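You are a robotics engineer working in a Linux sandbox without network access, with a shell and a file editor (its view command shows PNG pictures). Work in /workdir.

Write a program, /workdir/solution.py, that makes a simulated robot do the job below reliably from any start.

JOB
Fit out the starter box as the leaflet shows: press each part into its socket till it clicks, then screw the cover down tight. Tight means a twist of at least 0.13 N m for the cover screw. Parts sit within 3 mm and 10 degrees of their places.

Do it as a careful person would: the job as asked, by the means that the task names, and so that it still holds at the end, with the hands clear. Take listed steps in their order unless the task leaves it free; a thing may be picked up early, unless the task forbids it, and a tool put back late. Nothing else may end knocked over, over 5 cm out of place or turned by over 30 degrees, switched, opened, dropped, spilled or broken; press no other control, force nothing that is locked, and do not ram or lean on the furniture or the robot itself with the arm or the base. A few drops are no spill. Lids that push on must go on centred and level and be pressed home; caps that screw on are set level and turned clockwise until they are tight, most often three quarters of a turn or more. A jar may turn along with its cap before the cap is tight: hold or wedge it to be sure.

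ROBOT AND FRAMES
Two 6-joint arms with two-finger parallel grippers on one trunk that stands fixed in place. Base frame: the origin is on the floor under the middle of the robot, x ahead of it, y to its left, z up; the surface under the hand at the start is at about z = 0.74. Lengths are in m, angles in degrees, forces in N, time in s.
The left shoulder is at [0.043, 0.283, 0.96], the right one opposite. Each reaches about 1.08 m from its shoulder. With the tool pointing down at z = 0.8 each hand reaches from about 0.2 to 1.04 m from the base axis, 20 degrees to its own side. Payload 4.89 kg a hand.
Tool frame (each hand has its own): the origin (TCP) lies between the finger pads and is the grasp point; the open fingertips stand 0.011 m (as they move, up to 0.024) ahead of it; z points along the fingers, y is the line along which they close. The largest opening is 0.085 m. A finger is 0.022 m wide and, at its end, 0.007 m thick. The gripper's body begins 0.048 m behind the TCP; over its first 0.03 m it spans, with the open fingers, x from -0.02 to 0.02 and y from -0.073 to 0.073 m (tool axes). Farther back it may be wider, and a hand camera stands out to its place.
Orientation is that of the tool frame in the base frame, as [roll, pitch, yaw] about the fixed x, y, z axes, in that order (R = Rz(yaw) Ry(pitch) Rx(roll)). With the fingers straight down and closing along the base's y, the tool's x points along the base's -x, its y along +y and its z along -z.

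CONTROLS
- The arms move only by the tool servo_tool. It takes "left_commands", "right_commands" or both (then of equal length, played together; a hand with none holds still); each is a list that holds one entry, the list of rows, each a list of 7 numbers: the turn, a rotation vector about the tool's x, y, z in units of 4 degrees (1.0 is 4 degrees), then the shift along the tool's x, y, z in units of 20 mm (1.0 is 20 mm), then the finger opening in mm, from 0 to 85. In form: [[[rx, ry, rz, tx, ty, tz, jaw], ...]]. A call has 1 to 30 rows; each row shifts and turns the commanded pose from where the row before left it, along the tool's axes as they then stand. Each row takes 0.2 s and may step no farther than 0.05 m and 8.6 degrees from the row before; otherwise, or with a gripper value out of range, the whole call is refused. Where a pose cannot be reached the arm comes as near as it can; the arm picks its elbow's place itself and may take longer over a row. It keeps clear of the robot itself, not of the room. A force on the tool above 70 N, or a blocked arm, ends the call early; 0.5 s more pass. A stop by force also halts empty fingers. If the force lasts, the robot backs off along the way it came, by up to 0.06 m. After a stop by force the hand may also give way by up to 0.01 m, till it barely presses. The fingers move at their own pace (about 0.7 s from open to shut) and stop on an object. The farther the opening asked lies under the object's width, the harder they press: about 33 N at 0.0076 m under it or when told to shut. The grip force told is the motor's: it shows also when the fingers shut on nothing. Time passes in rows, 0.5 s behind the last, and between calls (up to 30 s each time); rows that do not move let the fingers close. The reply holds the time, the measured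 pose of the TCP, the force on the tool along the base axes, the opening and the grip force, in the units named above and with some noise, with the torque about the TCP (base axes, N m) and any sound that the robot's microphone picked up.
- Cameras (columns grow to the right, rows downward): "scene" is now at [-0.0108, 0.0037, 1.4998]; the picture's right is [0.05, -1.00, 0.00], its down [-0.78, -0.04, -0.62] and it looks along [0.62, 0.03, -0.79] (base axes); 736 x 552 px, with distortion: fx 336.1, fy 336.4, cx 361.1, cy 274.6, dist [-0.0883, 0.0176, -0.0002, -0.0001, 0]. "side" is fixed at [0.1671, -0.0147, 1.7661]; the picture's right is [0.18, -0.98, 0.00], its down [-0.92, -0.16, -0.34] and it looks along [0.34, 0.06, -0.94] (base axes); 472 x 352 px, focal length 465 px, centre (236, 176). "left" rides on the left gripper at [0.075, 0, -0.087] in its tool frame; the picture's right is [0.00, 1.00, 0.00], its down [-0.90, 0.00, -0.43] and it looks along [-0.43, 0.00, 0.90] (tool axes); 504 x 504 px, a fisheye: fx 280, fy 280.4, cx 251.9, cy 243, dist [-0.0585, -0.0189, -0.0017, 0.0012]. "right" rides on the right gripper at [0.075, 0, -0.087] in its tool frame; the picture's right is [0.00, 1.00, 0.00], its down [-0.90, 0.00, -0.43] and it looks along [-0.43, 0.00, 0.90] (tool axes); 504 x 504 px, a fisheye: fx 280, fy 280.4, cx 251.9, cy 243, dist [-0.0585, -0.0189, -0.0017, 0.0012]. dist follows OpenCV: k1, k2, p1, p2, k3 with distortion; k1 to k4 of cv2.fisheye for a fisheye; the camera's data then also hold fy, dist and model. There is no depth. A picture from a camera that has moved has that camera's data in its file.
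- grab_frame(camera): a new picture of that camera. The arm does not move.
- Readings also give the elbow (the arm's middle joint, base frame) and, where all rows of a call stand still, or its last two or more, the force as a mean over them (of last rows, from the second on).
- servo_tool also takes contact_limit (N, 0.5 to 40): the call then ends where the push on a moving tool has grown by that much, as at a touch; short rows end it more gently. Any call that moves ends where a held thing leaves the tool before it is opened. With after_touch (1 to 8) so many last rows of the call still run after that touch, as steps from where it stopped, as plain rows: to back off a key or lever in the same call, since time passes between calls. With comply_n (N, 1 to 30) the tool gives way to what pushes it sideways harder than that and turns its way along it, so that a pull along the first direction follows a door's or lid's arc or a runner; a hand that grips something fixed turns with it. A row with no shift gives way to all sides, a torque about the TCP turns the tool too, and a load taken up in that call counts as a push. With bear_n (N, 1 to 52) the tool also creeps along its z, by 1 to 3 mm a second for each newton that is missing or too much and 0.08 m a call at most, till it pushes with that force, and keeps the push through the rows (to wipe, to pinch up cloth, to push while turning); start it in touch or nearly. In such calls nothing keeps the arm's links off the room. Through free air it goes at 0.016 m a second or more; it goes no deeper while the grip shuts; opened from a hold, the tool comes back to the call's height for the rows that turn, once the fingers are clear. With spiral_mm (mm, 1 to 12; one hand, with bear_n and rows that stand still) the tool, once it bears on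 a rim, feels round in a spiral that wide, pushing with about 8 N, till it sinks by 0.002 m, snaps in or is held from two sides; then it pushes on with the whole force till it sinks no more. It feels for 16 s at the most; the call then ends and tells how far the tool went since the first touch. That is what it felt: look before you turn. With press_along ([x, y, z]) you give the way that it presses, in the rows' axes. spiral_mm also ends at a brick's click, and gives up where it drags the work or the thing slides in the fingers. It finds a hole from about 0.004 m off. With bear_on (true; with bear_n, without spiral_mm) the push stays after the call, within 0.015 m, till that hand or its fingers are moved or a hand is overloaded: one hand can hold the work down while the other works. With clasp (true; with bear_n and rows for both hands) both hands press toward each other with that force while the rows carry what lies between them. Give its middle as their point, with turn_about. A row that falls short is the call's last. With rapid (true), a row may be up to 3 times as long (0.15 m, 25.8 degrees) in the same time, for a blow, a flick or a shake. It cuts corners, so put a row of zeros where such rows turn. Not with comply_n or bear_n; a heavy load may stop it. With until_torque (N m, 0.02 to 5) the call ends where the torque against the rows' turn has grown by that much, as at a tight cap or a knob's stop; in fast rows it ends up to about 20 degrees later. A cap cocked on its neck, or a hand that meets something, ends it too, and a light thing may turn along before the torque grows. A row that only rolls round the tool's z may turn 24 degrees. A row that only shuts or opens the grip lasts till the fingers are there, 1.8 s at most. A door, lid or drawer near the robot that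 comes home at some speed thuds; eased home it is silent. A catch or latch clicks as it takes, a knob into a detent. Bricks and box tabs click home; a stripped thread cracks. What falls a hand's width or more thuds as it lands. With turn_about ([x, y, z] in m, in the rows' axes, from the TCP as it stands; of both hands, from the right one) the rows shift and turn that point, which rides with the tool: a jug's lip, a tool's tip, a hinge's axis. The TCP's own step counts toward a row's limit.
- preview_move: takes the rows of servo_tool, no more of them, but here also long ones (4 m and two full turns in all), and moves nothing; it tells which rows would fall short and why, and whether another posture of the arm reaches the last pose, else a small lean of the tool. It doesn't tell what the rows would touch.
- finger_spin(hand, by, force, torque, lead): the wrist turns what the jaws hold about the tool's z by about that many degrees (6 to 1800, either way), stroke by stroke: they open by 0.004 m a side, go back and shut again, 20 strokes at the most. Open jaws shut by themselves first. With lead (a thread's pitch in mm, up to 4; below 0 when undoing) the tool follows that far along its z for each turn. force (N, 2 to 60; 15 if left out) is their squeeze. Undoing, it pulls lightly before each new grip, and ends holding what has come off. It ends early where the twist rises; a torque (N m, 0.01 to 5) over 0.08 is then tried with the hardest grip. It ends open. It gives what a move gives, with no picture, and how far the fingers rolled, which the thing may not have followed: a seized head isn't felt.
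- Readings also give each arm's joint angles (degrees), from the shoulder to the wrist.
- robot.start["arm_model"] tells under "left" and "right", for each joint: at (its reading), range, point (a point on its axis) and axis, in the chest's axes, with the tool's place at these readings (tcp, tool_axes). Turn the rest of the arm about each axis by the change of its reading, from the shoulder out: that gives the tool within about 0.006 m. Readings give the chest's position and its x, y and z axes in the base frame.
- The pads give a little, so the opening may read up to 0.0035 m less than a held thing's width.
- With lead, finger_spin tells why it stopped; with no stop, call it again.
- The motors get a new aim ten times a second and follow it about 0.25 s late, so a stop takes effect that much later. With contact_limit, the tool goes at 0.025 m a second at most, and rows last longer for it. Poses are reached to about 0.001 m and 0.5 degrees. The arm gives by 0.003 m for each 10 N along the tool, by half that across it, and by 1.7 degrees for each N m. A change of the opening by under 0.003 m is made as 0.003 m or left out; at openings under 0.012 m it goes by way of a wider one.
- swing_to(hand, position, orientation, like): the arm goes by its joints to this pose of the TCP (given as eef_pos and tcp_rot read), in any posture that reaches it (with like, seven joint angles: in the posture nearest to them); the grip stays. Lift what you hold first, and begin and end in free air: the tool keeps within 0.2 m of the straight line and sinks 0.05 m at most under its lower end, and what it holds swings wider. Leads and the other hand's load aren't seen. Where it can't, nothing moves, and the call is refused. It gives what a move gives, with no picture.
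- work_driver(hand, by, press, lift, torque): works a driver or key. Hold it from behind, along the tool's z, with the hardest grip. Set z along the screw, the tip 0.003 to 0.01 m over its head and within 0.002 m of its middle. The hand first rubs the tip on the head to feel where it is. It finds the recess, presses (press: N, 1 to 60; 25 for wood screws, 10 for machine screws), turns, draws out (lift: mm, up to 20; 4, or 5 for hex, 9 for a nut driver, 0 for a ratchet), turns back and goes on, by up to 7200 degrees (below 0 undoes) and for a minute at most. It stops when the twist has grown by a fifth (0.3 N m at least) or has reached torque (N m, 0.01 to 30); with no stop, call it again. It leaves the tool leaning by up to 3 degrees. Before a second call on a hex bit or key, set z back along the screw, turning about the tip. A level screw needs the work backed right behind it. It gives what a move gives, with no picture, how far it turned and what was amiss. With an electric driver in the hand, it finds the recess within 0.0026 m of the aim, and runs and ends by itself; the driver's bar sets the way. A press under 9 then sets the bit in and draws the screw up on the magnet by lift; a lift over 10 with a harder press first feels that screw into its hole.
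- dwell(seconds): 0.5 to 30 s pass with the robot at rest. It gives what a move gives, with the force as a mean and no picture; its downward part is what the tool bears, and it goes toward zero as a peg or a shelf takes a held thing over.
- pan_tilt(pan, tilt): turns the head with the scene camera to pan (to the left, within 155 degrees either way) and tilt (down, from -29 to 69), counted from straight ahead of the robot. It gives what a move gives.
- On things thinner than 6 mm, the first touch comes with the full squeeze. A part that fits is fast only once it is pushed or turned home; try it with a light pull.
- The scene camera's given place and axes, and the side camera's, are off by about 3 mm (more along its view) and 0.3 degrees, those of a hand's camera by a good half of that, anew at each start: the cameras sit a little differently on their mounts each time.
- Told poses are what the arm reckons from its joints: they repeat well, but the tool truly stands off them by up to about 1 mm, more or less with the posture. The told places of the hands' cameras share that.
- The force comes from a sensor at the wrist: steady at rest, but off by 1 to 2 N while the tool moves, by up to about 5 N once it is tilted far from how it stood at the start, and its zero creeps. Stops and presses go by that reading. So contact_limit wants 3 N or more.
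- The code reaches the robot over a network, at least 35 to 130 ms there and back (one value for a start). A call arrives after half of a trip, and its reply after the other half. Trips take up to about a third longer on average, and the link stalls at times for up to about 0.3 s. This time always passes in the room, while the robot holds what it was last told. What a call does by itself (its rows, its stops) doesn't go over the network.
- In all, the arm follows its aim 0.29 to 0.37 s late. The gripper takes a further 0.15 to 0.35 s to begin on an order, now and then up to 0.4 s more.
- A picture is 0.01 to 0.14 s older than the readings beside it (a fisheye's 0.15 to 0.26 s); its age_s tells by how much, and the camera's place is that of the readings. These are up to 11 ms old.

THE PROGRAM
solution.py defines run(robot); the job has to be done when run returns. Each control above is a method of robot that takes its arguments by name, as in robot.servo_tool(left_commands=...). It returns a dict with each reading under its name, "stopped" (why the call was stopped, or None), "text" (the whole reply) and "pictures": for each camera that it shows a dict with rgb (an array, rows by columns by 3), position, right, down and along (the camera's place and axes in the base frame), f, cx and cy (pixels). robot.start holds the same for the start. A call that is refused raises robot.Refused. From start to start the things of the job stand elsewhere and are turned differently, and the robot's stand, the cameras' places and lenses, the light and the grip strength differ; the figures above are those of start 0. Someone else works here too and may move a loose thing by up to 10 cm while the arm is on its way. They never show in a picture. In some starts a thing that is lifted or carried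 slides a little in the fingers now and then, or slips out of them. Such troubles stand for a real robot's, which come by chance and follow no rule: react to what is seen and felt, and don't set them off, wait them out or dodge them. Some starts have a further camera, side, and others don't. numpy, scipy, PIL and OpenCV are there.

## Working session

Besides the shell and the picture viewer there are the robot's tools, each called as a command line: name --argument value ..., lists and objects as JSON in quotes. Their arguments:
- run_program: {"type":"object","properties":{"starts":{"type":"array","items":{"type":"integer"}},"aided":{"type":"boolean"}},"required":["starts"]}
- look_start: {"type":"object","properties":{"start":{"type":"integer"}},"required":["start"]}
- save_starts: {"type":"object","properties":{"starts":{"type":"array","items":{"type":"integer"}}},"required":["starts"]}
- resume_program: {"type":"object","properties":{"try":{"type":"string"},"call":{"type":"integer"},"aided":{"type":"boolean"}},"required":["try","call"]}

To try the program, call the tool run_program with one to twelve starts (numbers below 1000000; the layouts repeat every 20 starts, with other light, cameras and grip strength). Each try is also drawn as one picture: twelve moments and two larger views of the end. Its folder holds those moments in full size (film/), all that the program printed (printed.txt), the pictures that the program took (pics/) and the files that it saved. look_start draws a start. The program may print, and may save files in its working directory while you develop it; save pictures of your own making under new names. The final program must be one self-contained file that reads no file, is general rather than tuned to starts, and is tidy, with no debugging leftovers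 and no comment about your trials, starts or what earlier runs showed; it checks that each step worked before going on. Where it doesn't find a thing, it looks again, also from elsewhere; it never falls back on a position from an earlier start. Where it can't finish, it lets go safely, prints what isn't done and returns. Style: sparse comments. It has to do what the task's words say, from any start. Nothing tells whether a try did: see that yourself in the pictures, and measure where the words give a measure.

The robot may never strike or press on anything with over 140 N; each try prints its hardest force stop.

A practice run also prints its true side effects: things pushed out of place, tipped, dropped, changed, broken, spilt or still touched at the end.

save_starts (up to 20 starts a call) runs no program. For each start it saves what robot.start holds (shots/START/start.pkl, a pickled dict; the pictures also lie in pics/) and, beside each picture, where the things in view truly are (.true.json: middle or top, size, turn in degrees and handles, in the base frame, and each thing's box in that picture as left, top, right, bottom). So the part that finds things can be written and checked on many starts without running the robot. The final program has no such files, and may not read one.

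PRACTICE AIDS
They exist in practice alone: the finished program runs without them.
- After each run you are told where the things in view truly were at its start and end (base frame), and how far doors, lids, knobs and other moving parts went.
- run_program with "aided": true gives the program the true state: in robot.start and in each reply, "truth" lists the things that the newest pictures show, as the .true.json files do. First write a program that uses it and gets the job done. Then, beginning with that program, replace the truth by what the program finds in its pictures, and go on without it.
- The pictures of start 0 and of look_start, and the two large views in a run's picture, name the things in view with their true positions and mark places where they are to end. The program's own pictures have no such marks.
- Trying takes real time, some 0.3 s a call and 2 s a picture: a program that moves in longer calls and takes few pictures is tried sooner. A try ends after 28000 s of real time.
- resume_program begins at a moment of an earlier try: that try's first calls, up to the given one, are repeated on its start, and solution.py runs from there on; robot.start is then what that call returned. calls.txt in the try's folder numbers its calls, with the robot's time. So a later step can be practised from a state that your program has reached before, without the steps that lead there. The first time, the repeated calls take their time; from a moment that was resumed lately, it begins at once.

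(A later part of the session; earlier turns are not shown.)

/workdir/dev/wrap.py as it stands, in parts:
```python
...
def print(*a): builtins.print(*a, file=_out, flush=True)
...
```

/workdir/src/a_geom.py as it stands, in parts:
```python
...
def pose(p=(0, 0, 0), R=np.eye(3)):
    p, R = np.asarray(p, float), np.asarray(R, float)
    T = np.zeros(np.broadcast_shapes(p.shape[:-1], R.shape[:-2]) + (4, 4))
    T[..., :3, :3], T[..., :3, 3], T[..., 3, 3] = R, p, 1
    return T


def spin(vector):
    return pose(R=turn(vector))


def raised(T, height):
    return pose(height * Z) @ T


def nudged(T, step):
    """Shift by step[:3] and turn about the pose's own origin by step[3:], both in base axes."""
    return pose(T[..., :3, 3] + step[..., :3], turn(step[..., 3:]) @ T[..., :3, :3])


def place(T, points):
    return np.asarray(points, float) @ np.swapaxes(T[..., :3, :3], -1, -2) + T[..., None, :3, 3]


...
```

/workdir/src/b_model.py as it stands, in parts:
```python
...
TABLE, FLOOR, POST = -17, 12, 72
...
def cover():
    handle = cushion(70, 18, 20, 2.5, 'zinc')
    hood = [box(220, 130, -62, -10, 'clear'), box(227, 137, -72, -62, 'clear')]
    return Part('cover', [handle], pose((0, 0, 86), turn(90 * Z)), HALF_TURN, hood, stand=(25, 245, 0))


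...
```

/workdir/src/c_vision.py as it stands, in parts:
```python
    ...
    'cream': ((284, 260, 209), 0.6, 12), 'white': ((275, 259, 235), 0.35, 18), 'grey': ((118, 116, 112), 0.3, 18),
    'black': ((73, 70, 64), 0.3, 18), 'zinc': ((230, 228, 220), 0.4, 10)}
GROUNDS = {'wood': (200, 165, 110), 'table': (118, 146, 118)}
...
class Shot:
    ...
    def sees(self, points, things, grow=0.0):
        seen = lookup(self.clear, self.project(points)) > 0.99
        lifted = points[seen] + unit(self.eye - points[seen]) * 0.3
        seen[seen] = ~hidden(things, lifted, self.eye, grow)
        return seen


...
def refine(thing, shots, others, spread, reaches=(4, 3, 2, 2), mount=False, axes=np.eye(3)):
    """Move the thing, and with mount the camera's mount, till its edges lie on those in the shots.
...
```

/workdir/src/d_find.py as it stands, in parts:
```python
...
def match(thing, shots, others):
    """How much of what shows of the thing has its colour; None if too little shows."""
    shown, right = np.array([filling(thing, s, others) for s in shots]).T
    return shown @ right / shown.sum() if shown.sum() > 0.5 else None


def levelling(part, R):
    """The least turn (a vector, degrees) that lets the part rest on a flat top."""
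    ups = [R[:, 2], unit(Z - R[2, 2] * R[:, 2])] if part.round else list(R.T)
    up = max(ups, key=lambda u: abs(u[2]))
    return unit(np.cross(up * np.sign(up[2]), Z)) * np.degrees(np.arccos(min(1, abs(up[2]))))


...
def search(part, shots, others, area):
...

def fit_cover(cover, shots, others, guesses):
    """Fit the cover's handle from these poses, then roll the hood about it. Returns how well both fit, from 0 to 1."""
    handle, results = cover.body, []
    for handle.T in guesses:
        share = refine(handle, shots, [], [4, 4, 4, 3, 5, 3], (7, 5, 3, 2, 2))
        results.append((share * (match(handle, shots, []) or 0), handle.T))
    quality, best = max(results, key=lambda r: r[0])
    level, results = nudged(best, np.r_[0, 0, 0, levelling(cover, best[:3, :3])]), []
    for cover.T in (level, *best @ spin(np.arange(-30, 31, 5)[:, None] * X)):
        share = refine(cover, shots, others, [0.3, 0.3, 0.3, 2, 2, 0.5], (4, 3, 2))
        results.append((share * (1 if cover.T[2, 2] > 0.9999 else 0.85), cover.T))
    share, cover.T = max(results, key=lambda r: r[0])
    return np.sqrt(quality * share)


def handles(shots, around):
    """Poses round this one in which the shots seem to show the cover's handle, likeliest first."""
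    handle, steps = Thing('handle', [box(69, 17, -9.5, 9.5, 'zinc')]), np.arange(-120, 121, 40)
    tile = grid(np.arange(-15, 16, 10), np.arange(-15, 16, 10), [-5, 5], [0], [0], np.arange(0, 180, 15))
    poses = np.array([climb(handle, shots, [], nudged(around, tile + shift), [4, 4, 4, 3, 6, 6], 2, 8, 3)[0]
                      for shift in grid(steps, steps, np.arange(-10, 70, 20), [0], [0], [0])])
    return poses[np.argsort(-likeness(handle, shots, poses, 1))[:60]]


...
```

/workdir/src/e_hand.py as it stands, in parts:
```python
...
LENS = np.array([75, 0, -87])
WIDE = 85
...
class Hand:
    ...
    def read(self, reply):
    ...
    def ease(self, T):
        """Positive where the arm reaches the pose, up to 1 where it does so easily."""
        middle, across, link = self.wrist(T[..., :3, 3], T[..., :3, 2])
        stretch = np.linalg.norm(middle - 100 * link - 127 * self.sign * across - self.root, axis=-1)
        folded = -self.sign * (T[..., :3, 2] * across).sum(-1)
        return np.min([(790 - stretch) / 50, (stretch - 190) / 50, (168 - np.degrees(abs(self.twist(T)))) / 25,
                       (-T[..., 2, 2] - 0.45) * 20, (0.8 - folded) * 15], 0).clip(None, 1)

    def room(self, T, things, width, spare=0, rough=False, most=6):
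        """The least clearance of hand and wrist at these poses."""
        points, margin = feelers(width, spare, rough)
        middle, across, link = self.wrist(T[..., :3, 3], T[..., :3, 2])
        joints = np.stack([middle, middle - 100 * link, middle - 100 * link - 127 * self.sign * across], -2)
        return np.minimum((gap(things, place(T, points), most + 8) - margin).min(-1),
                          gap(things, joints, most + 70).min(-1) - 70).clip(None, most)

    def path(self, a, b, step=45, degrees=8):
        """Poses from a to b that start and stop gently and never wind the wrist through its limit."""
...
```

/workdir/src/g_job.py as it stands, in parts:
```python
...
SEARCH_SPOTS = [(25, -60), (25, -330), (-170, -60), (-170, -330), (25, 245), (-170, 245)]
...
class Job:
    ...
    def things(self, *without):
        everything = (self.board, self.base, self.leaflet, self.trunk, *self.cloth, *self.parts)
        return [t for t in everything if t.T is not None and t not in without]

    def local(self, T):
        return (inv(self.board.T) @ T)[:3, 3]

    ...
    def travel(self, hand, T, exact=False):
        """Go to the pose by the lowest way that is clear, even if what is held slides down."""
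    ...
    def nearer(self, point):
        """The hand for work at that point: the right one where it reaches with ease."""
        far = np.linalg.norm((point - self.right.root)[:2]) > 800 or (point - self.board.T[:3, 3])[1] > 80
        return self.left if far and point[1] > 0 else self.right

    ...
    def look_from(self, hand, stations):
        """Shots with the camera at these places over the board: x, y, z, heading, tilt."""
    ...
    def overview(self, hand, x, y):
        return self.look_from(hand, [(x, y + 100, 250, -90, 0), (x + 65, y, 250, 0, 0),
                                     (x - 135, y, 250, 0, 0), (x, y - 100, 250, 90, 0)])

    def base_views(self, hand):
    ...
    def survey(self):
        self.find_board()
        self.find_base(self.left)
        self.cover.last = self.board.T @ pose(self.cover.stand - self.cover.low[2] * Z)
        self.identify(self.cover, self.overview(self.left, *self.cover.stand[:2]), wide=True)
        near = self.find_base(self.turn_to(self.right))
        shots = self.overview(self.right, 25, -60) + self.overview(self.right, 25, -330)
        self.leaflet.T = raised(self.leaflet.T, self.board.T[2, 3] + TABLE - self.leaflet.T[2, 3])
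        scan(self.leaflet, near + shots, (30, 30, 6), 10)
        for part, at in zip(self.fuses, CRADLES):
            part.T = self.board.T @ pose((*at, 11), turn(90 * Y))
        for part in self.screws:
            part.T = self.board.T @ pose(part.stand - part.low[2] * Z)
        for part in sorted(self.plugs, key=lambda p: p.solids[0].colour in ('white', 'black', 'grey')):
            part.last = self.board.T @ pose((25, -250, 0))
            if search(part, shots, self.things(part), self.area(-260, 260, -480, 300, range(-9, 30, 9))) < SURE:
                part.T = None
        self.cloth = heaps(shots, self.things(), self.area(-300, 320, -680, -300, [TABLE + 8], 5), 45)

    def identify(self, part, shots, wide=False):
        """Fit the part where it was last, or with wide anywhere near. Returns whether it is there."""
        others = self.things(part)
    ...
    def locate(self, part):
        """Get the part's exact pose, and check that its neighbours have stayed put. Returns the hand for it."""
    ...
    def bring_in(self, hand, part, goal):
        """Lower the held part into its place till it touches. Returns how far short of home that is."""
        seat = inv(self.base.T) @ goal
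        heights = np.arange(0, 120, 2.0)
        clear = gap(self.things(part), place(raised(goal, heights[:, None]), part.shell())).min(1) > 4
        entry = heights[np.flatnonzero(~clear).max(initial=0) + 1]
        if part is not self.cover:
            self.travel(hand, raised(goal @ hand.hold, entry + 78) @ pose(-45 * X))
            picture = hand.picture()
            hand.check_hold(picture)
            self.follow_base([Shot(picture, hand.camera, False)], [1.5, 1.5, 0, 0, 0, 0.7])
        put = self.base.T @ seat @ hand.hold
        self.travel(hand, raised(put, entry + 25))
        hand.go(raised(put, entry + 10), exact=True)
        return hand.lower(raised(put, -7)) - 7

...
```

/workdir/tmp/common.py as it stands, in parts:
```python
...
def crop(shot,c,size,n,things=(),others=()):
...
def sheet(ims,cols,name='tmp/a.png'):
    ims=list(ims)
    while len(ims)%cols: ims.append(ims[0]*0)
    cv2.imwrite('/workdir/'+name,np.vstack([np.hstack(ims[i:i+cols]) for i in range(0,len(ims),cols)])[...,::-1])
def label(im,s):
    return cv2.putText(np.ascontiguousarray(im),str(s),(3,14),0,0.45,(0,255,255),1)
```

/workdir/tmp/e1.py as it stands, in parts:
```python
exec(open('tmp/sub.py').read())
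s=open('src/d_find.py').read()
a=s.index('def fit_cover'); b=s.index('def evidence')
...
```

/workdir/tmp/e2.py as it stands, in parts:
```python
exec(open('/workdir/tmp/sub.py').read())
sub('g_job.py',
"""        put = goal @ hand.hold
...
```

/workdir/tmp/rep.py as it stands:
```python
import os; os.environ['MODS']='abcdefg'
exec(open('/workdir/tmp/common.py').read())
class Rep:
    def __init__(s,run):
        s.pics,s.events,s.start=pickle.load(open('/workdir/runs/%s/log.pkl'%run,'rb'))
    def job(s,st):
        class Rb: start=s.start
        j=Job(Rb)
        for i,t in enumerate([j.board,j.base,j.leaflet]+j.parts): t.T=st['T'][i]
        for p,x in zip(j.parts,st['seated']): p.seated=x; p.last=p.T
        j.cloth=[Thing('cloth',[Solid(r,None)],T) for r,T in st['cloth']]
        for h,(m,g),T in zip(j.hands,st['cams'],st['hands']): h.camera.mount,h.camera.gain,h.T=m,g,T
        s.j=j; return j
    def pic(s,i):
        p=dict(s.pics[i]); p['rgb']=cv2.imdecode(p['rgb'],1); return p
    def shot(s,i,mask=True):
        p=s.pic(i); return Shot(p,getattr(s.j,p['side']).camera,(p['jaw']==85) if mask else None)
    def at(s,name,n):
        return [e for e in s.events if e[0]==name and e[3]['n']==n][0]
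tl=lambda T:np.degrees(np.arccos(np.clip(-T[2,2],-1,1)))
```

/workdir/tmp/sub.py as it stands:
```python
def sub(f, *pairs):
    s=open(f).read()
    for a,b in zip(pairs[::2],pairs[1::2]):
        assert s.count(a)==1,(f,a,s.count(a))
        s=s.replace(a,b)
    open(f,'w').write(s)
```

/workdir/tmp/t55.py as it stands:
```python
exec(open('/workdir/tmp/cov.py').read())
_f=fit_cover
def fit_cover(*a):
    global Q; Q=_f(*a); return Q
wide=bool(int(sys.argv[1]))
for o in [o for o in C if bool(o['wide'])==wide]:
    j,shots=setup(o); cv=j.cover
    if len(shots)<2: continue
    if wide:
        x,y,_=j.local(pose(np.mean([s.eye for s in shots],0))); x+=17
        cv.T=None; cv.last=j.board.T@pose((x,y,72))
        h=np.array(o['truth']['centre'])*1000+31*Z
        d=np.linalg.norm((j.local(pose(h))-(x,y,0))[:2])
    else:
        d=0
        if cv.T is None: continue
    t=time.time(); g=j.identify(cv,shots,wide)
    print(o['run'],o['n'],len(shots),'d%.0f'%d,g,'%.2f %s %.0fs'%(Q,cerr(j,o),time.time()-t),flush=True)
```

```bash
cd /workdir/src && python - <<'E'
import sys; sys.path.insert(0,'../tmp')
from sub import sub
s=open('d_find.py').read()
a=s.index('def fit_cover'); b=s.index('def handles')
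new='''def fit_hood(cover, shots, others, handle):
    """Roll the cover about this pose of its handle, level if in doubt. Returns the share of edges that match."""
    level, results = nudged(handle, np.r_[0, 0, 0, levelling(cover, handle[:3, :3])]), []
    for cover.T in (level, *handle @ spin(np.arange(-30, 31, 5)[:, None] * X)):
        share = refine(cover, shots, others, [0.3, 0.3, 0.3, 2, 2, 0.5], (4, 3, 2))
        results.append((share * (1 if cover.T[2, 2] > 0.9999 else 0.85), cover.T))
    share, cover.T = max(results, key=lambda r: r[0])
    return share


def fit_cover(cover, shots, others, guesses):
    """Fit the cover from these poses of its handle. Returns how well handle and hood fit, from 0 to 1."""
    handle, fits, results = cover.body, [], []
    for handle.T in guesses:
        share = refine(handle, shots, [], [4, 4, 4, 3, 5, 3], (7, 5, 3, 2, 2))
        fits.append((share * (match(handle, shots, []) or 0), handle.T))
    for quality, T in sorted(fits, key=lambda r: -r[0]):
        if len(results) < 5 and all(np.linalg.norm((T - U)[:3, 3]) > 10 for _, U in results):
            results.append((np.sqrt(quality * fit_hood(cover, shots, others, T)), cover.T))
    quality, cover.T = max(results, key=lambda r: r[0])
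    return quality


'''
open('d_find.py','w').write(s[:a]+new+s[b:])
sub('c_vision.py',"'zinc': ((230, 228, 220), 0.4, 10)","'zinc': ((258, 256, 238), 0.36, 12)")
sub('g_job.py','''[TABLE + 8], 5), 45)
''','''[TABLE + 8], 5), 45)
        if self.cover.T is None:
            self.locate(self.cover)
''')
E
cd .. && (OMP_NUM_THREADS=1 python tmp/t55.py 1 > tmp/t55w.txt 2>&1 &) ; cat > tmp/t58.py <<'E'
exec(open('/workdir/tmp/rep.py').read())
r=Rep('033_start32'); e=r.at('identify',166); j=r.job(e[2])
true=place(j.board.T,[(-303,33,-6)])[0]; false=place(j.board.T,[(54.8,-124.4,58)])[0]
ims=[]
for i in range(154,270):
    s=r.shot(i)
    if s.sees(true[None],j.things())[0]: ims.append(label(crop(s,true,90,140),'%d d%.0f'%(i+1,np.linalg.norm(s.eye-true))))
for i in range(162,166): ims.append(label(crop(r.shot(i),false,90,140),i+1))
sheet(ims,8)
for e in r.events:
    if e[0]=='identify' and 154<e[3]['n']<270: print(e[3]['n'],j.local(pose(np.mean([r.pics[i]['position'] for i in range(e[3]['n']-2,e[3]['n'])],0)*1000)).round(),end='; ')
E
python tmp/t58.py
```

```text
158 [ -65. -195.  251.]; 162 [ -42. -110.  250.]; 166 [ -43. -380.  250.]; 170 [ 43. -35. 162.]; 174 [ -65. -195.  250.]; 178 [ -43. -111.  250.]; 182 [ -42. -381.  250.]; 186 [-27. -91. 193.]; 190 [ -65. -195.  250.]; 194 [ -42. -111.  249.]; 198 [ -42. -380.  250.]; 201 [-137. -111.  250.]; 205 [-237. -380.  251.]; 209 [-43. 195. 250.]; 211 [-138.  194.  250.]; 215 [  -5. -284.  250.]; 219 [  18. -200.  250.]; 223 [  18. -471.  252.]; 226 [ -77. -201.  251.]; 230 [-177. -471.  250.]; 232 [ -55. -538.  160.]; 236 [  -4. -285.  250.]; 240 [ -6. -36. 192.]; 244 [  -5. -284.  250.]; 248 [  18. -201.  250.]; 252 [  18. -471.  251.]; 255 [ -78. -201.  250.]; 259 [-177. -471.  250.]; 263 [ 17. 105. 250.]; 267 [-177.  103.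  250.]; 269 [-158.   17.  120.]; 
```

View /workdir/tmp/a.png

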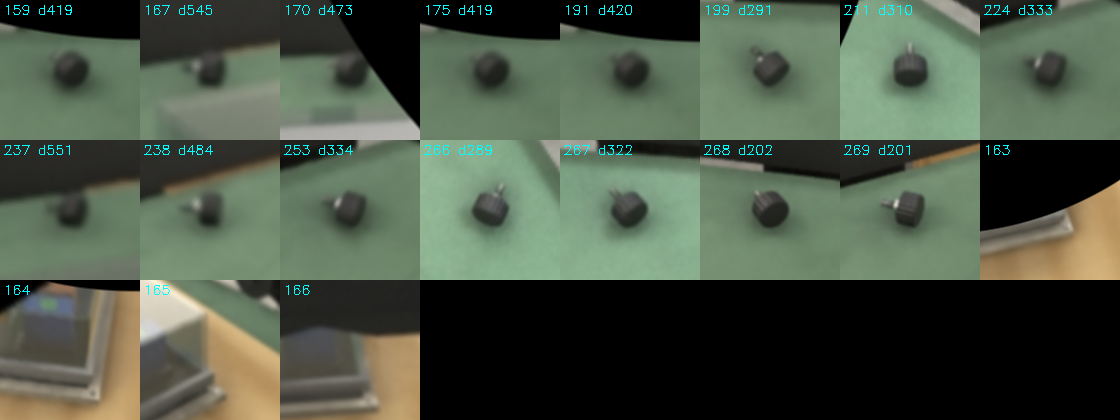

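```bash
cd /workdir && python - <<'E'
import glob,re
for f in sorted(glob.glob('runs/01[3-6]*/log.txt')+glob.glob('runs/02[128]*/log.txt')+glob.glob('runs/033*/log.txt')):
    L=open(f).read().split('\n')
    for i,l in enumerate(L):
        if 'slipped out' in l and not l.startswith(' '):
            g=[x for x in L[:i] if ' grip ' in x][-1]; idn=[x for x in L[:i] if 'identify' in x and 'True' in x][-1]
            nx=[x for x in L[i:] if 'identify '+l.split(':')[0] in x and 'True' in x and re.search(r'err\[\s*-?\d\.',x)]
            pos=lambda s:re.search(r'\[([^\]]*)\]',s).group(1) if '[' in s else '?'
            t=lambda s:int(re.search(r't(\d+)',s).group(1))
            print(f[5:16],l.split(':')[0][:8].ljust(8),'from',pos(idn).ljust(22),'dt',t(L[i-1])-t(g) if re.search(r't\d+',L[i-1]) else '?','at',pos(L[i-1]).ljust(22),'to',(pos(nx[0]),t(nx[0])-t(g)) if nx else None)
E
```

```text
Traceback (most recent call last):
  File "<stdin>", line 6, in <module>
IndexError: list index out of range
```

```bash
cd /workdir && python - <<'E'
import glob,re
for f in sorted(glob.glob('runs/01[3-6]*/log.txt')+glob.glob('runs/02[128]*/log.txt')+glob.glob('runs/033*/log.txt')):
    L=open(f).read().split('\n')
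    for i,l in enumerate(L):
        if 'slipped out' in l and not l.startswith(' '):
            idn=[x for x in L[:i] if 'identify' in x and 'True' in x][-1]; g=([x for x in L[:i] if ' grip ' in x] or [idn])[-1]
            nx=[x for x in L[i:] if 'identify '+l.split(':')[0] in x and 'True' in x and re.search(r'err\[\s*-?\d\.',x)]
            pos=lambda s:re.search(r'\[([^\]]*)\]',s).group(1) if '[' in s else '?'
            t=lambda s:int(re.search(r't(\d+)',s).group(1))
            print(f[5:16],l.split(':')[0][:8].ljust(8),'from',pos(idn).ljust(22),'dt',t(L[i-1])-t(g) if re.search(r't\d+',L[i-1]) else '?','at',pos(L[i-1]).ljust(22),'to',(pos(nx[0]),t(nx[0])-t(g)) if nx else None)
E
```

```text
013_start0/ fuse     from   24.2 -316.4   10.7   dt 21 at   20.  -286.2  126.6   to ('  22.8 -306.7   13.6', 41)
013_start2/ screw    from  0.7 98.2 84.1         dt 31 at   7.2 123.8 170.5      to (' -47.7 -154.6   22.2', 80)
013_start3/ fuse     from   25.5 -261.9   11.    dt 24 at -33.3 -16.4 127.4      to ('-30.5 -43.7  27. ', 42)
013_start3/ screw    from  0.5 98.2 89.4         dt 25 at -17.9  86.8 147.       to (' -47.  -154.7   22.5', 78)
014_start6/ green ju from  -93.7 -168.5    6.8   dt 7 at -148.8 -114.6   51.5   to ('-185.  -165.2   -5.9', 30)
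014_start6/ red jump from -174.6 -120.5   -9.9   dt 9 at -175.   -99.2   42.9   to ('-225.5 -155.2  -10.8', 31)
014_start7/ fuse     from   25.  -315.8   11.2   dt 9 at -13.6  58.4  88.9      to ('-15.3  57.6  22.3', 34)
014_start7/ yellow j from -175.4 -119.5   -6.6   dt 11 at -175.4 -119.4   47.6   to ('-175.4 -119.1   -6.9', 29)
014_start7/ surge mo from -174.9 -119.5    4.2   dt 1 at -174.9 -119.4   71.8   to ('-204.8 -119.4    1.2', 23)
015_start11 fuse     from   25.7 -262.1   10.7   dt 4 at    9.3 -195.7  127.7   to ('  15.  -223.2    5.9', 27)
015_start11 green ju from -175.3  -29.9   -4.8   dt 12 at   5.8 -45.  128.6      to ('-193.1  -75.2  -10.5', 35)
015_start11 relay    from -175.  -119.8   -5.5   dt 7 at -174.5 -119.6   46.3   to ('-168.1 -143.9   -6.5', 27)
015_start12 fuse     from   24.9 -262.2   10.8   dt 8 at -38.2  87.5 126.7      to ('-41.3  64.8  26.5', 33)
015_start12 yellow j from -136.3 -118.1  -10.    dt 12 at -173.9 -120.   227.6   to ('-140.8 -169.9   -9.8', 42)
015_start12 relay    from -174.1 -120.1   -6.    dt ? at ?                      to ('-161.5 -136.6   -6.1', 35)
015_start15 yellow j from -175.8 -119.9   -4.9   dt 5 at -155.1  -99.6   65.9   to ('-164.  -106.7   -5.5', 25)
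015_start15 red jump from -175.5 -120.1   -4.9   dt 2 at -175.6 -119.9   56.8   to ('-175.8 -120.    -4.7', 18)
015_start15 breaker  from -175.7 -119.2   -1.9   dt 5 at   9.9 -77.7 137.9      to (' -2.5 -82.6  32.2', 27)
015_start15 breaker  from  -2.3 -82.8  32.6      dt 4 at -36.  -82.9 263.3      to ('-41.3 145.8  42.9', 182)
015_start16 green ju from -119.   -85.4  -10.1   dt 5 at -143.4 -101.2   46.3   to ('-145.4  -85.9  -10.6', 25)
015_start16 green ju from -145.4  -85.9  -10.3   dt 5 at -152.8  -98.9   47.3   to ('-140.4 -114.8  -10.9', 28)
015_start16 yellow j from -136.4 -194.7  -10.2   dt 6 at -147.3 -173.8   47.5   to ('-135.4 -156.2  -10.2', 29)
015_start16 relay    from  165. -372.   -6.      dt 5 at   43.2 -282.    68.4   to ('  79.1 -307.7   10.5', 26)
015_start16 relay    from -175.1 -120.1   -6.3   dt 3 at -174.  -102.5   55.7   to ('-149.9  -88.5    0.6', 27)
015_start16 relay    from -175.3 -119.5   -3.    dt 8 at -175.2 -116.9  231.3   to ('-182.  -243.3   -1.9', 30)
016_start14 screw    from -0.9 97.3 87.1         dt 3 at  -1.   96.1 196.8      to ('  1.3 124.3  97.6', 21)
016_start15 capacito from -175.3 -121.1    8.5   dt 2 at -175.4 -121.2   59.5   to ('-175.1 -119.8   10.1', 91)
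021_start0/ fuse     from   24.8 -262.2   10.9   dt 5 at   -0.6 -119.   137.4   to ('  -1.  -150.9    6.4', 26)
021_start0/ fuse     from   24.8 -316.3   10.9   dt 3 at   24.3 -316.3  135.6   to ('  24.2 -316.2   10.6', 23)
021_start0/ fuse     from   24.2 -316.2   10.8   dt 1 at   24.5 -316.3   67.8   to ('  25.1 -317.3   11. ', 21)
021_start0/ fuse     from   24.9 -317.2   11.    dt 2 at   24.9 -316.8   69.    to ('  25.4 -316.6   10.1', 22)
021_start0/ air swit from  189.8 -279.     2.5   dt 6 at  -42.2 -165.9   98.3   to (' -19.5 -216.6   20.7', 24)
021_start0/ surge mo from -176.  -120.9    4.3   dt 4 at -59.2 -59.2 140.2      to ('-114.9  -92.4    4.5', 27)
021_start19 capacito from -174.7 -120.     8.7   dt 3 at -153.5  -93.7  146.5   to ('-171.4 -116.5    4.3', 73)
021_start19 relay    from -175.9 -120.9    0.4   dt 12 at  64.5 -40.5 149.4      to (' -6.4 -12.9  27.5', 31)
022_start3/ fuse     from   24.4 -316.    11.    dt 7 at  -5.   26.2 140.8      to (' -2.  -33.3  18.7', 30)
028_start23 fuse     from   25.1 -315.7   10.8   dt 7 at  -3.4  27.2 138.2      to (' -9.2 -16.4  18.7', 31)
028_start23 fuse     from -174.2 -120.1  -10.2   dt 1 at -174.2 -119.9   46.    to ('-173.9 -120.4  -10.8', 23)
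028_start25 capacito from  118.3 -102.2   17.4   dt 6 at   45.3 -116.8  145.3   to (' 173.4 -193.    -0.7', 25)
028_start25 relay    from -174.5 -119.9   -6.1   dt 6 at -173.  -117.9   77.8   to ('-183.3 -143.8   -7.3', 20)
033_start30 surge mo from -174.9 -120.     4.    dt 4 at -143.8 -111.2  141.1   to ('-172.1 -121.3    3.4', 17)
033_start31 yellow j from -174.  -118.4  -10.1   dt 10 at -174.8  -97.6   51.4   to ('-131.8 -161.5   -9.4', 30)
033_start32 surge mo from  177.7 -344.7   -8.    dt 2 at  186.6 -328.5   49.4   to (' 185.3 -324.9   -8.5', 25)
033_start32 screw    from  -46.5 -155.1   22.7   dt 10 at    2.7 -143.6  195.7   to ('-303.4   32.9   -6.7', 784)
033_start35 capacito from   88.8 -232.8   17.2   dt 5 at  -28.  -183.1  107.1   to ('  25.7 -153.2   16.9', 23)
033_start35 relay    from   86.4 -282.6   11.2   dt 7 at  -83.8 -190.7   86.2   to (' -16.5 -175.    17.2', 25)
```

```bash
cd /workdir/src && python - <<'E'
import sys; sys.path.insert(0,'../tmp')
from sub import sub
sub('g_job.py','''        return self.look_from(hand, [(x, y + 100, 250, -90, 0), (x + 65, y, 250, 0, 0),
                                     (x - 135, y, 250, 0, 0), (x, y - 100, 250, 90, 0)])
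''','''        shots = self.look_from(hand, [(x, y + 100, 250, -90, 0), (x + 65, y, 250, 0, 0)])
        shots += self.look_from(hand, [(x - 135, y, 250, 0, 0)]) or self.look_from(hand, [(x - 40, y, 250, 0, 25)])
        return shots + self.look_from(hand, [(x, y - 100, 250, 90, 0)])
''',
'''            self.travel(hand, raised(goal @ hand.hold, entry + 78) @ pose(-45 * X))
''','''            rise, back = (25, 0) if part in self.screws else (78, 45)
            self.travel(hand, raised(goal @ hand.hold, entry + rise) @ pose(-back * X))
''')
E
cd .. && cat > tmp/t59.py <<'E'
exec(open('/workdir/tmp/rep.py').read())
r=Rep('033_start32'); e=r.at('identify',166); j=r.job(e[2])
def look(hand,choices):
    for k,T in enumerate(choices):
        if hand.ease(T)>0 and hand.room(T,j.things(),WIDE,most=12)>=10: return [(j.local(T@pose(LENS)).round().tolist())]
    return []
j.look=look
for x,y in SEARCH_SPOTS+[(-220,-60),(-220,30)]:
    h=j.nearer(place(j.board.T,[(x,y,0)])[0]); print(x,y,h.side,j.overview(h,x,y))
E
python tmp/t59.py; cat tmp/t55w.txt
```

```text
25 -60 right [[25.0, 40.0, 250.0], [90.0, -60.0, 250.0], [-110.0, -60.0, 250.0], [25.0, -160.0, 250.0]]
25 -330 right [[25.0, -230.0, 250.0], [90.0, -330.0, 250.0], [-110.0, -330.0, 250.0], [25.0, -430.0, 250.0]]
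-170 -60 right [[-170.0, 40.0, 250.0], [-105.0, -60.0, 250.0], [-210.0, -60.0, 250.0], [-170.0, -160.0, 250.0]]
-170 -330 right [[-170.0, -230.0, 250.0], [-105.0, -330.0, 250.0], [-305.0, -330.0, 250.0], [-170.0, -430.0, 250.0]]
25 245 left [[25.0, 345.0, 250.0], [90.0, 245.0, 250.0], [-110.0, 245.0, 250.0], [25.0, 145.0, 250.0]]
-170 245 left [[-105.0, 245.0, 250.0], [-210.0, 245.0, 250.0], [-170.0, 145.0, 250.0]]
-220 -60 right [[-155.0, -60.0, 250.0], [-260.0, -60.0, 250.0]]
-220 30 right [[-155.0, 30.0, 250.0], [-260.0, 30.0, 250.0]]
013_start0 8 4 d15 True 0.54 [-0.2 -0.3 -1.6] tilt 0/0 18s
013_start1 8 4 d2 True 0.54 [-0.1  0.9 -2.4] tilt 0/0 18s
013_start2 8 4 d1 True 0.55 [ 0.3  0.6 -1.4] tilt 0/0 17s
013_start3 8 4 d1 True 0.54 [-0.3  0.3 -2.1] tilt 0/0 18s
014_start4 8 4 d1 True 0.59 [ 0.   0.1 -1.8] tilt 0/0 20s
```

```bash
cd /workdir && sed -n 72,118p runs/033_start35/log.txt | cut -c1-190; sed -n 112,140p runs/033_start31/log.txt | cut -c1-190
```

```text
  t895 #79 choose w30 merit 22.0 tilt 30>60 up[0. 0. 1.] hold[0.  1.3 0.8] room 4.0 6.0 (1s)
  t911 #80 grip right w30.0 (0s)
      t926 r [-173.6 -141.1   10. ] F[-1.9 -2.9  0. ] w30.0 | stopped in row 17 (right hand): TOUCH; the commanded pose no | 
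  t951 #84 identify breaker n4 True q0.55 ev9.98 [-174.3 -119.6   -1.7] up[-0. -0.  1.] err[-0.3  0.4  0.5] tilt 0/0 (1s)
  t951 #84 choose w16 merit 10.6 tilt 0>0 up[0. 0. 1.] hold[0.  0.  7.5] room 6.0 4.5 (0s)
  t972 #85 grip right w16.1 (0s)
  t977 #86 follow_base [-0.5 -0.2  0. ] tilt 0.0 | ['[ 11.4 -76.3 119. ] up[-0.  0.  1.] err[-0.7  0.1  0.2] tilt 0/0'] (0s)
      t988 r [-34.2 -77.7  66.5] F[ 0.2 -0.5  0.6] w16.1 | stopped in row 8 (right hand): TOUCH; the commanded pose now | 
  t988 #86 bring_in high 9.0 (1s)
      t992 r [-33.9 -77.4  57.6] F[-0.9 -0.5  2.3] w16.1 | stopped in row 6 (right hand): it sank and bears again, or i | snap
  t995 #86 install SEATED (1s)
  t1016 #90 identify air switch n4 True q0.37 ev8.48 [  53.1 -387.5   -3.1] up[ 0. -0.  1.] err[-0.2 -0.  -0.8] tilt 0/0 (4s)
  t1016 #90 choose w40 merit 6.7 tilt 0>0 up[0. 0. 1.] hold[-0. -0. -3.] room 4.4 1.0 (0s)
  t1041 #91 grip right w40.0 (0s)
  t1056 #92 follow_base [-0.3 -0.1  0. ] tilt 0.0 | ['[ -3.   41.5 120.9] up[-0.  0.  1.] err[0.6 0.9 0.2] tilt 0/0'] (0s)
      t1066 r [30.3  9.3 60. ] F[-0.1 -0.1  1.2] w35.5 | stopped in row 7 (right hand): TOUCH; the commanded pose now | 
  t1066 #92 bring_in high 15.2 (1s)
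      t1082 r [29.3  9.3 57.6] F[ 2.8 -1.3 -1.2] w35.5 | stopped in row 6 (right hand): it sank and bears again, or i | 
  t1121 #96 follow_base [-0.5  0.5  0.1] tilt 0.1 | [] (5s)
  t1121 #96 install NOT SEATED (21s)
  t1157 #100 identify air switch n4 True q0.37 ev11.31 [30.2  9.1 29.8] up[-0.1  0.1  1. ] err[-0.2  0.3 -0.5] tilt 10/10 (5s)
      t1173 r [29.5 11.  69.1] F[ 0.  -0.2  1. ] w0.0 | stopped in row 7 (right hand): TOUCH; the commanded pose now | 
  t1197 #104 identify air switch n4 True q0.36 ev10.33 [30.8  9.6 29. ] up[-0.1  0.1  1. ] err[ 0.5 -0.2 -0.8] tilt 11/10 (5s)
  t1197 #104 choose w40 merit 20.1 tilt 3>8 up[0. 0. 1.] hold[ 0.5 -0.4 -4.5] room 1.9 6.0 (4s)
  t1224 #105 grip right w39.6 (0s)
      t1238 r [-175.4 -122.9   17.9] F[ 0.2 -0.7  0.6] w39.6 | stopped in row 16 (right hand): TOUCH; the commanded pose no | 
  t1262 #109 identify air switch n4 True q0.45 ev10.58 [-176.8 -120.8   -3.1] up[-0. -0.  1.] err[-0.2  0.3 -0.9] tilt 0/0 (4s)
  t1262 #109 choose w40 merit 7.3 tilt 0>0 up[-0. -0.  1.] hold[ 0. -0. -3.] room 6.0 1.0 (0s)
  t1290 #110 grip right w39.6 (0s)
  t1301 #111 follow_base [-0.5  0.5  0.1] tilt 0.1 | ['[ 68.4  33.6 120.5] up[0. 0. 1.] err[ 1.   0.1 -0.2] tilt 0/1'] (0s)
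      t1311 r [30.6 10.7 60.3] F[ 0.6 -0.7  0.1] w39.6 | stopped in row 7 (right hand): TOUCH; the commanded pose now | 
  t1311 #111 bring_in high 14.4 (1s)
      t1318 r [31.2 10.4 51.9] F[ 0.1 -1.   2.5] w39.6 | stopped in row 6 (right hand): it sank and bears again, or i | 
  t1357 #115 follow_base [-0.3  1.   0.1] tilt 0.1 | [] (5s)
  t1357 #115 install NOT SEATED (20s)
  t1394 #119 identify air switch n4 True q0.31 ev9.81 [30.8  8.8 31.3] up[-0.1  0.2  1. ] err[ 0.5  0.4 -0.7] tilt 14/12 (4s)
  t1394 #119 choose w40 merit 6.7 tilt 14>0 up[-0. -0.  1.] hold[ 1.6 -2.5 -3. ] room 2.9 1.0 (0s)
  t1412 #120 grip right w39.6 (0s)
  t1416 #121 follow_base [-0.5  0.8  0.1] tilt 0.1 | ['[  5.8  49.2 120.5] up[-0. -0.  1.] err[ 0.3  0.6 -0.2] tilt 0/4'] (0s)
      t1422 r [31.7  8.9 56.3] F[ 0.7  0.4 -0.3] w39.6 | stopped in row 9 (right hand): TOUCH; the commanded pose now | 
  t1422 #121 bring_in high 9.9 (1s)
      t1426 r [31.9  8.1 46.1] F[ 0.6 -0.6  1.8] w39.6 | stopped in row 6 (right hand): it sank and bears again, or i | snap
  t1428 #121 install SEATED (1s)
  t1447 #125 identify capacitor n4 True q0.47 ev2.12 [  88.8 -232.8   17.2] up[-0.1 -1.  -0. ] err[-0.9 -0.2  0.5] tilt 90/90 (1s)
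  t1447 #125 choose w34 merit 22.6 tilt 38>52 up[0. 0. 1.] hold[ 0.6  5.9 -4.6] room 4.5 6.0 (3s)
  t1467 #126 grip right w33.1 (0s)
      t1472 r [ -28.  -183.1  107.1] F[ 0.  -0.9  0.1] w0.0 | stopped in row 17 (right hand): the held thing left the tool | 
  t1397 #122 identify relay n4 True q0.64 ev5.72 [ 140.8 -296.6   11. ] up[ 0. -1.  0.] err[0.7 0.3 0.7] tilt 90/90 (1s)
  t1397 #122 choose w32 merit 21.0 tilt 30>60 up[0. 0. 1.] hold[-1.8  1.3 -0.8] room 4.2 6.0 (1s)
  t1421 #123 grip right w31.7 (0s)
      t1438 r [-172.9  -99.4   12.1] F[ 2.4 -1.6  0.2] w31.7 | stopped in row 17 (right hand): TOUCH; the commanded pose no | 
  t1461 #127 identify relay n4 True q0.65 ev10.55 [-174.1 -118.9   -0.1] up[-0. -0.  1.] err[ 0.7  0.6 -0.3] tilt 0/0 (2s)
  t1461 #127 choose w22 merit 11.9 tilt 0>0 up[0. 0. 1.] hold[0. 0. 3.] room 6.0 4.4 (0s)
  t1480 #128 grip right w22.0 (0s)
SLID relay [-1.5  0.3 -9.7] 8.8
relay: it has shifted in the fingers
      t1515 r [-174.2 -125.5   33.6] F[-0.6 -0.3  1.2] w22.0 | stopped in row 18 (right hand): TOUCH; the commanded pose no | 
  t1536 #133 identify relay n4 True q0.63 ev10.15 [-173.8 -118.8    0. ] up[0. 0. 1.] err[ 1.2  1.  -0.2] tilt 0/0 (1s)
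  t1536 #133 choose w22 merit 12.7 tilt 0>0 up[0. 0. 1.] hold[0. 0. 3.] room 6.0 4.4 (0s)
  t1552 #134 grip right w22.0 (0s)
  t1561 #135 follow_base [ 0.5 -0.6  0. ] tilt 0.0 | ['[ 75.7 -38.4 121.6] up[-0. -0.  1.] err[ 0.9 -0.5 -0.6] tilt 0/1'] (0s)
      t1571 r [ 30.1 -38.8  63.5] F[-0.1 -0.3  0.6] w22.0 | stopped in row 10 (right hand): TOUCH; the commanded pose no | 
  t1571 #135 bring_in high 6.5 (1s)
      t1576 r [ 30.  -38.9  55.9] F[-1.7 -1.2  1.6] w22.0 | stopped in row 6 (right hand): it sank and bears again, or i | snap
  t1578 #135 install SEATED (1s)
  t1605 #139 identify surge module n4 True q0.75 ev1.73 [119.8   0.8   9.3] up[ 0.  1. -0.] err[0.7 0.8 1.1] tilt 90/90 (2s)
  t1605 #139 choose w36 merit 22.4 tilt 60>30 up[0. 0. 1.] hold[ 0.   4.4 -4.3] room 4.3 5.0 (1s)
  t1625 #140 grip right w36.1 (0s)
      t1642 r [-174.5 -135.9   18.7] F[-1.6 -2.1  0.1] w36.1 | stopped in row 17 (right hand): TOUCH; the commanded pose no | 
  t1663 #144 identify surge module n4 True q0.78 ev6.70 [-174.4 -118.5    4. ] up[-0. -0.  1.] err[0.6 1.  0.8] tilt 0/0 (1s)
  t1663 #144 choose w36 merit 11.9 tilt 0>0 up[0. 0. 1.] hold[ 0.   9.  -7.5] room 6.0 4.4 (0s)
  t1678 #145 grip right w36.1 (0s)
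SLID surge module [ 0.   1.7 -4.9] 4.8
  t1692 #146 follow_base [ 0.5 -0.2  0. ] tilt 0.0 | ['[ 30.6 -26.3 120. ] up[-0.   0.1  1. ] err[0.5 0.5 0.8] tilt 5/4'] (0s)
      t1702 r [ 30.1 -65.9  60.8] F[-1.3 -1.3 -0.3] w36.1 | stopped in row 8 (right hand): TOUCH; the commanded pose now | 
  t1702 #146 bring_in high 8.8 (0s)
```

```bash
cd /workdir && python - <<'E'
import glob,re,collections,numpy as np
Q=collections.defaultdict(list)
for f in sorted(glob.glob('runs/02[128]*/log.txt')+glob.glob('runs/033*/log.txt')):
    for l in open(f):
        m=re.search(r'identify (.*) n\d True q([\d.]+)',l)
        if m and float(m.group(2))>0.26: Q[m.group(1)].append((float(m.group(2)),f[5:16]))
for k,v in Q.items(): v.sort(); print(k,len(v),np.median([a for a,_ in v]),v[:5])
E
grep -h -A1 "follow_base.*" runs/02[128]*/log.txt runs/033*/log.txt > /dev/null; for d in runs/02[128]* runs/033*; do echo -n "$d: "; awk '/identify air switch/{a=1} /identify capacitor/{a=0} a&&/bring_in|install/{printf "%s %s | ", $4,$5}' $d/log.txt; echo; done
```

```text
cover 58 0.535 [(0.36, '033_start31'), (0.44, '021_start0/'), (0.46, '021_start17'), (0.46, '021_start18'), (0.46, '033_start31')]
fuse 71 0.42 [(0.33, '021_start17'), (0.34, '021_start17'), (0.36, '022_start1/'), (0.36, '022_start1/'), (0.36, '022_start2/')]
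green jumper 48 0.68 [(0.55, '021_start17'), (0.55, '022_start1/'), (0.58, '022_start13'), (0.59, '021_start19'), (0.6, '028_start23')]
yellow jumper 49 0.72 [(0.54, '028_start28'), (0.59, '021_start17'), (0.61, '021_start17'), (0.61, '028_start26'), (0.62, '022_start13')]
red jumper 44 0.695 [(0.53, '021_start19'), (0.56, '022_start13'), (0.57, '021_start17'), (0.58, '021_start0/'), (0.59, '028_start28')]
breaker 41 0.55 [(0.4, '021_start0/'), (0.44, '022_start1/'), (0.44, '022_start13'), (0.45, '021_start17'), (0.46, '021_start0/')]
air switch 33 0.53 [(0.31, '033_start35'), (0.36, '033_start35'), (0.37, '033_start35'), (0.37, '033_start35'), (0.39, '022_start1/')]
capacitor 43 0.42 [(0.29, '021_start14'), (0.31, '021_start17'), (0.33, '022_start7/'), (0.34, '033_start29'), (0.35, '028_start23')]
relay 52 0.6 [(0.47, '021_start17'), (0.47, '022_start1/'), (0.48, '022_start13'), (0.48, '028_start24'), (0.5, '021_start19')]
surge module 56 0.75 [(0.58, '021_start17'), (0.6, '033_start35'), (0.61, '021_start17'), (0.61, '028_start24'), (0.62, '028_start26')]
screw 79 0.52 [(0.4, '021_start17'), (0.41, '033_start29'), (0.44, '022_start1/'), (0.45, '033_start29'), (0.46, '021_start17')]
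runs/021_start0: high 9.4 | SEATED (1s) | 
runs/021_start14: high 10.5 | SEATED (1s) | 
runs/021_start17: high 8.8 | SEATED (1s) | 
runs/021_start18: high 9.3 | SEATED (1s) | 
runs/021_start19: high 9.6 | SEATED (1s) | 
runs/022_start1: high 9.5 | SEATED (1s) | 
runs/022_start13: high 9.9 | SEATED (1s) | 
runs/022_start2: high 9.1 | SEATED (1s) | 
runs/022_start3: 
runs/022_start7: high 6.0 | NOT SEATED | 
runs/028_start23: high 8.4 | NOT SEATED | high 9.3 | SEATED (1s) | 
runs/028_start24: high 7.7 | SEATED (1s) | 
runs/028_start25: high 8.4 | SEATED (1s) | 
runs/028_start26: high 8.7 | SEATED (1s) | 
runs/028_start28: high 8.3 | NOT SEATED | 
runs/033_start29: high 6.3 | SEATED (1s) | 
runs/033_start30: high 12.7 | SEATED (1s) | 
runs/033_start31: high 8.3 | SEATED (1s) | 
runs/033_start32: high 8.1 | SEATED (1s) | 
runs/033_start35: high 15.2 | NOT SEATED | high 14.4 | NOT SEATED | high 9.9 | SEATED (1s) | 
```

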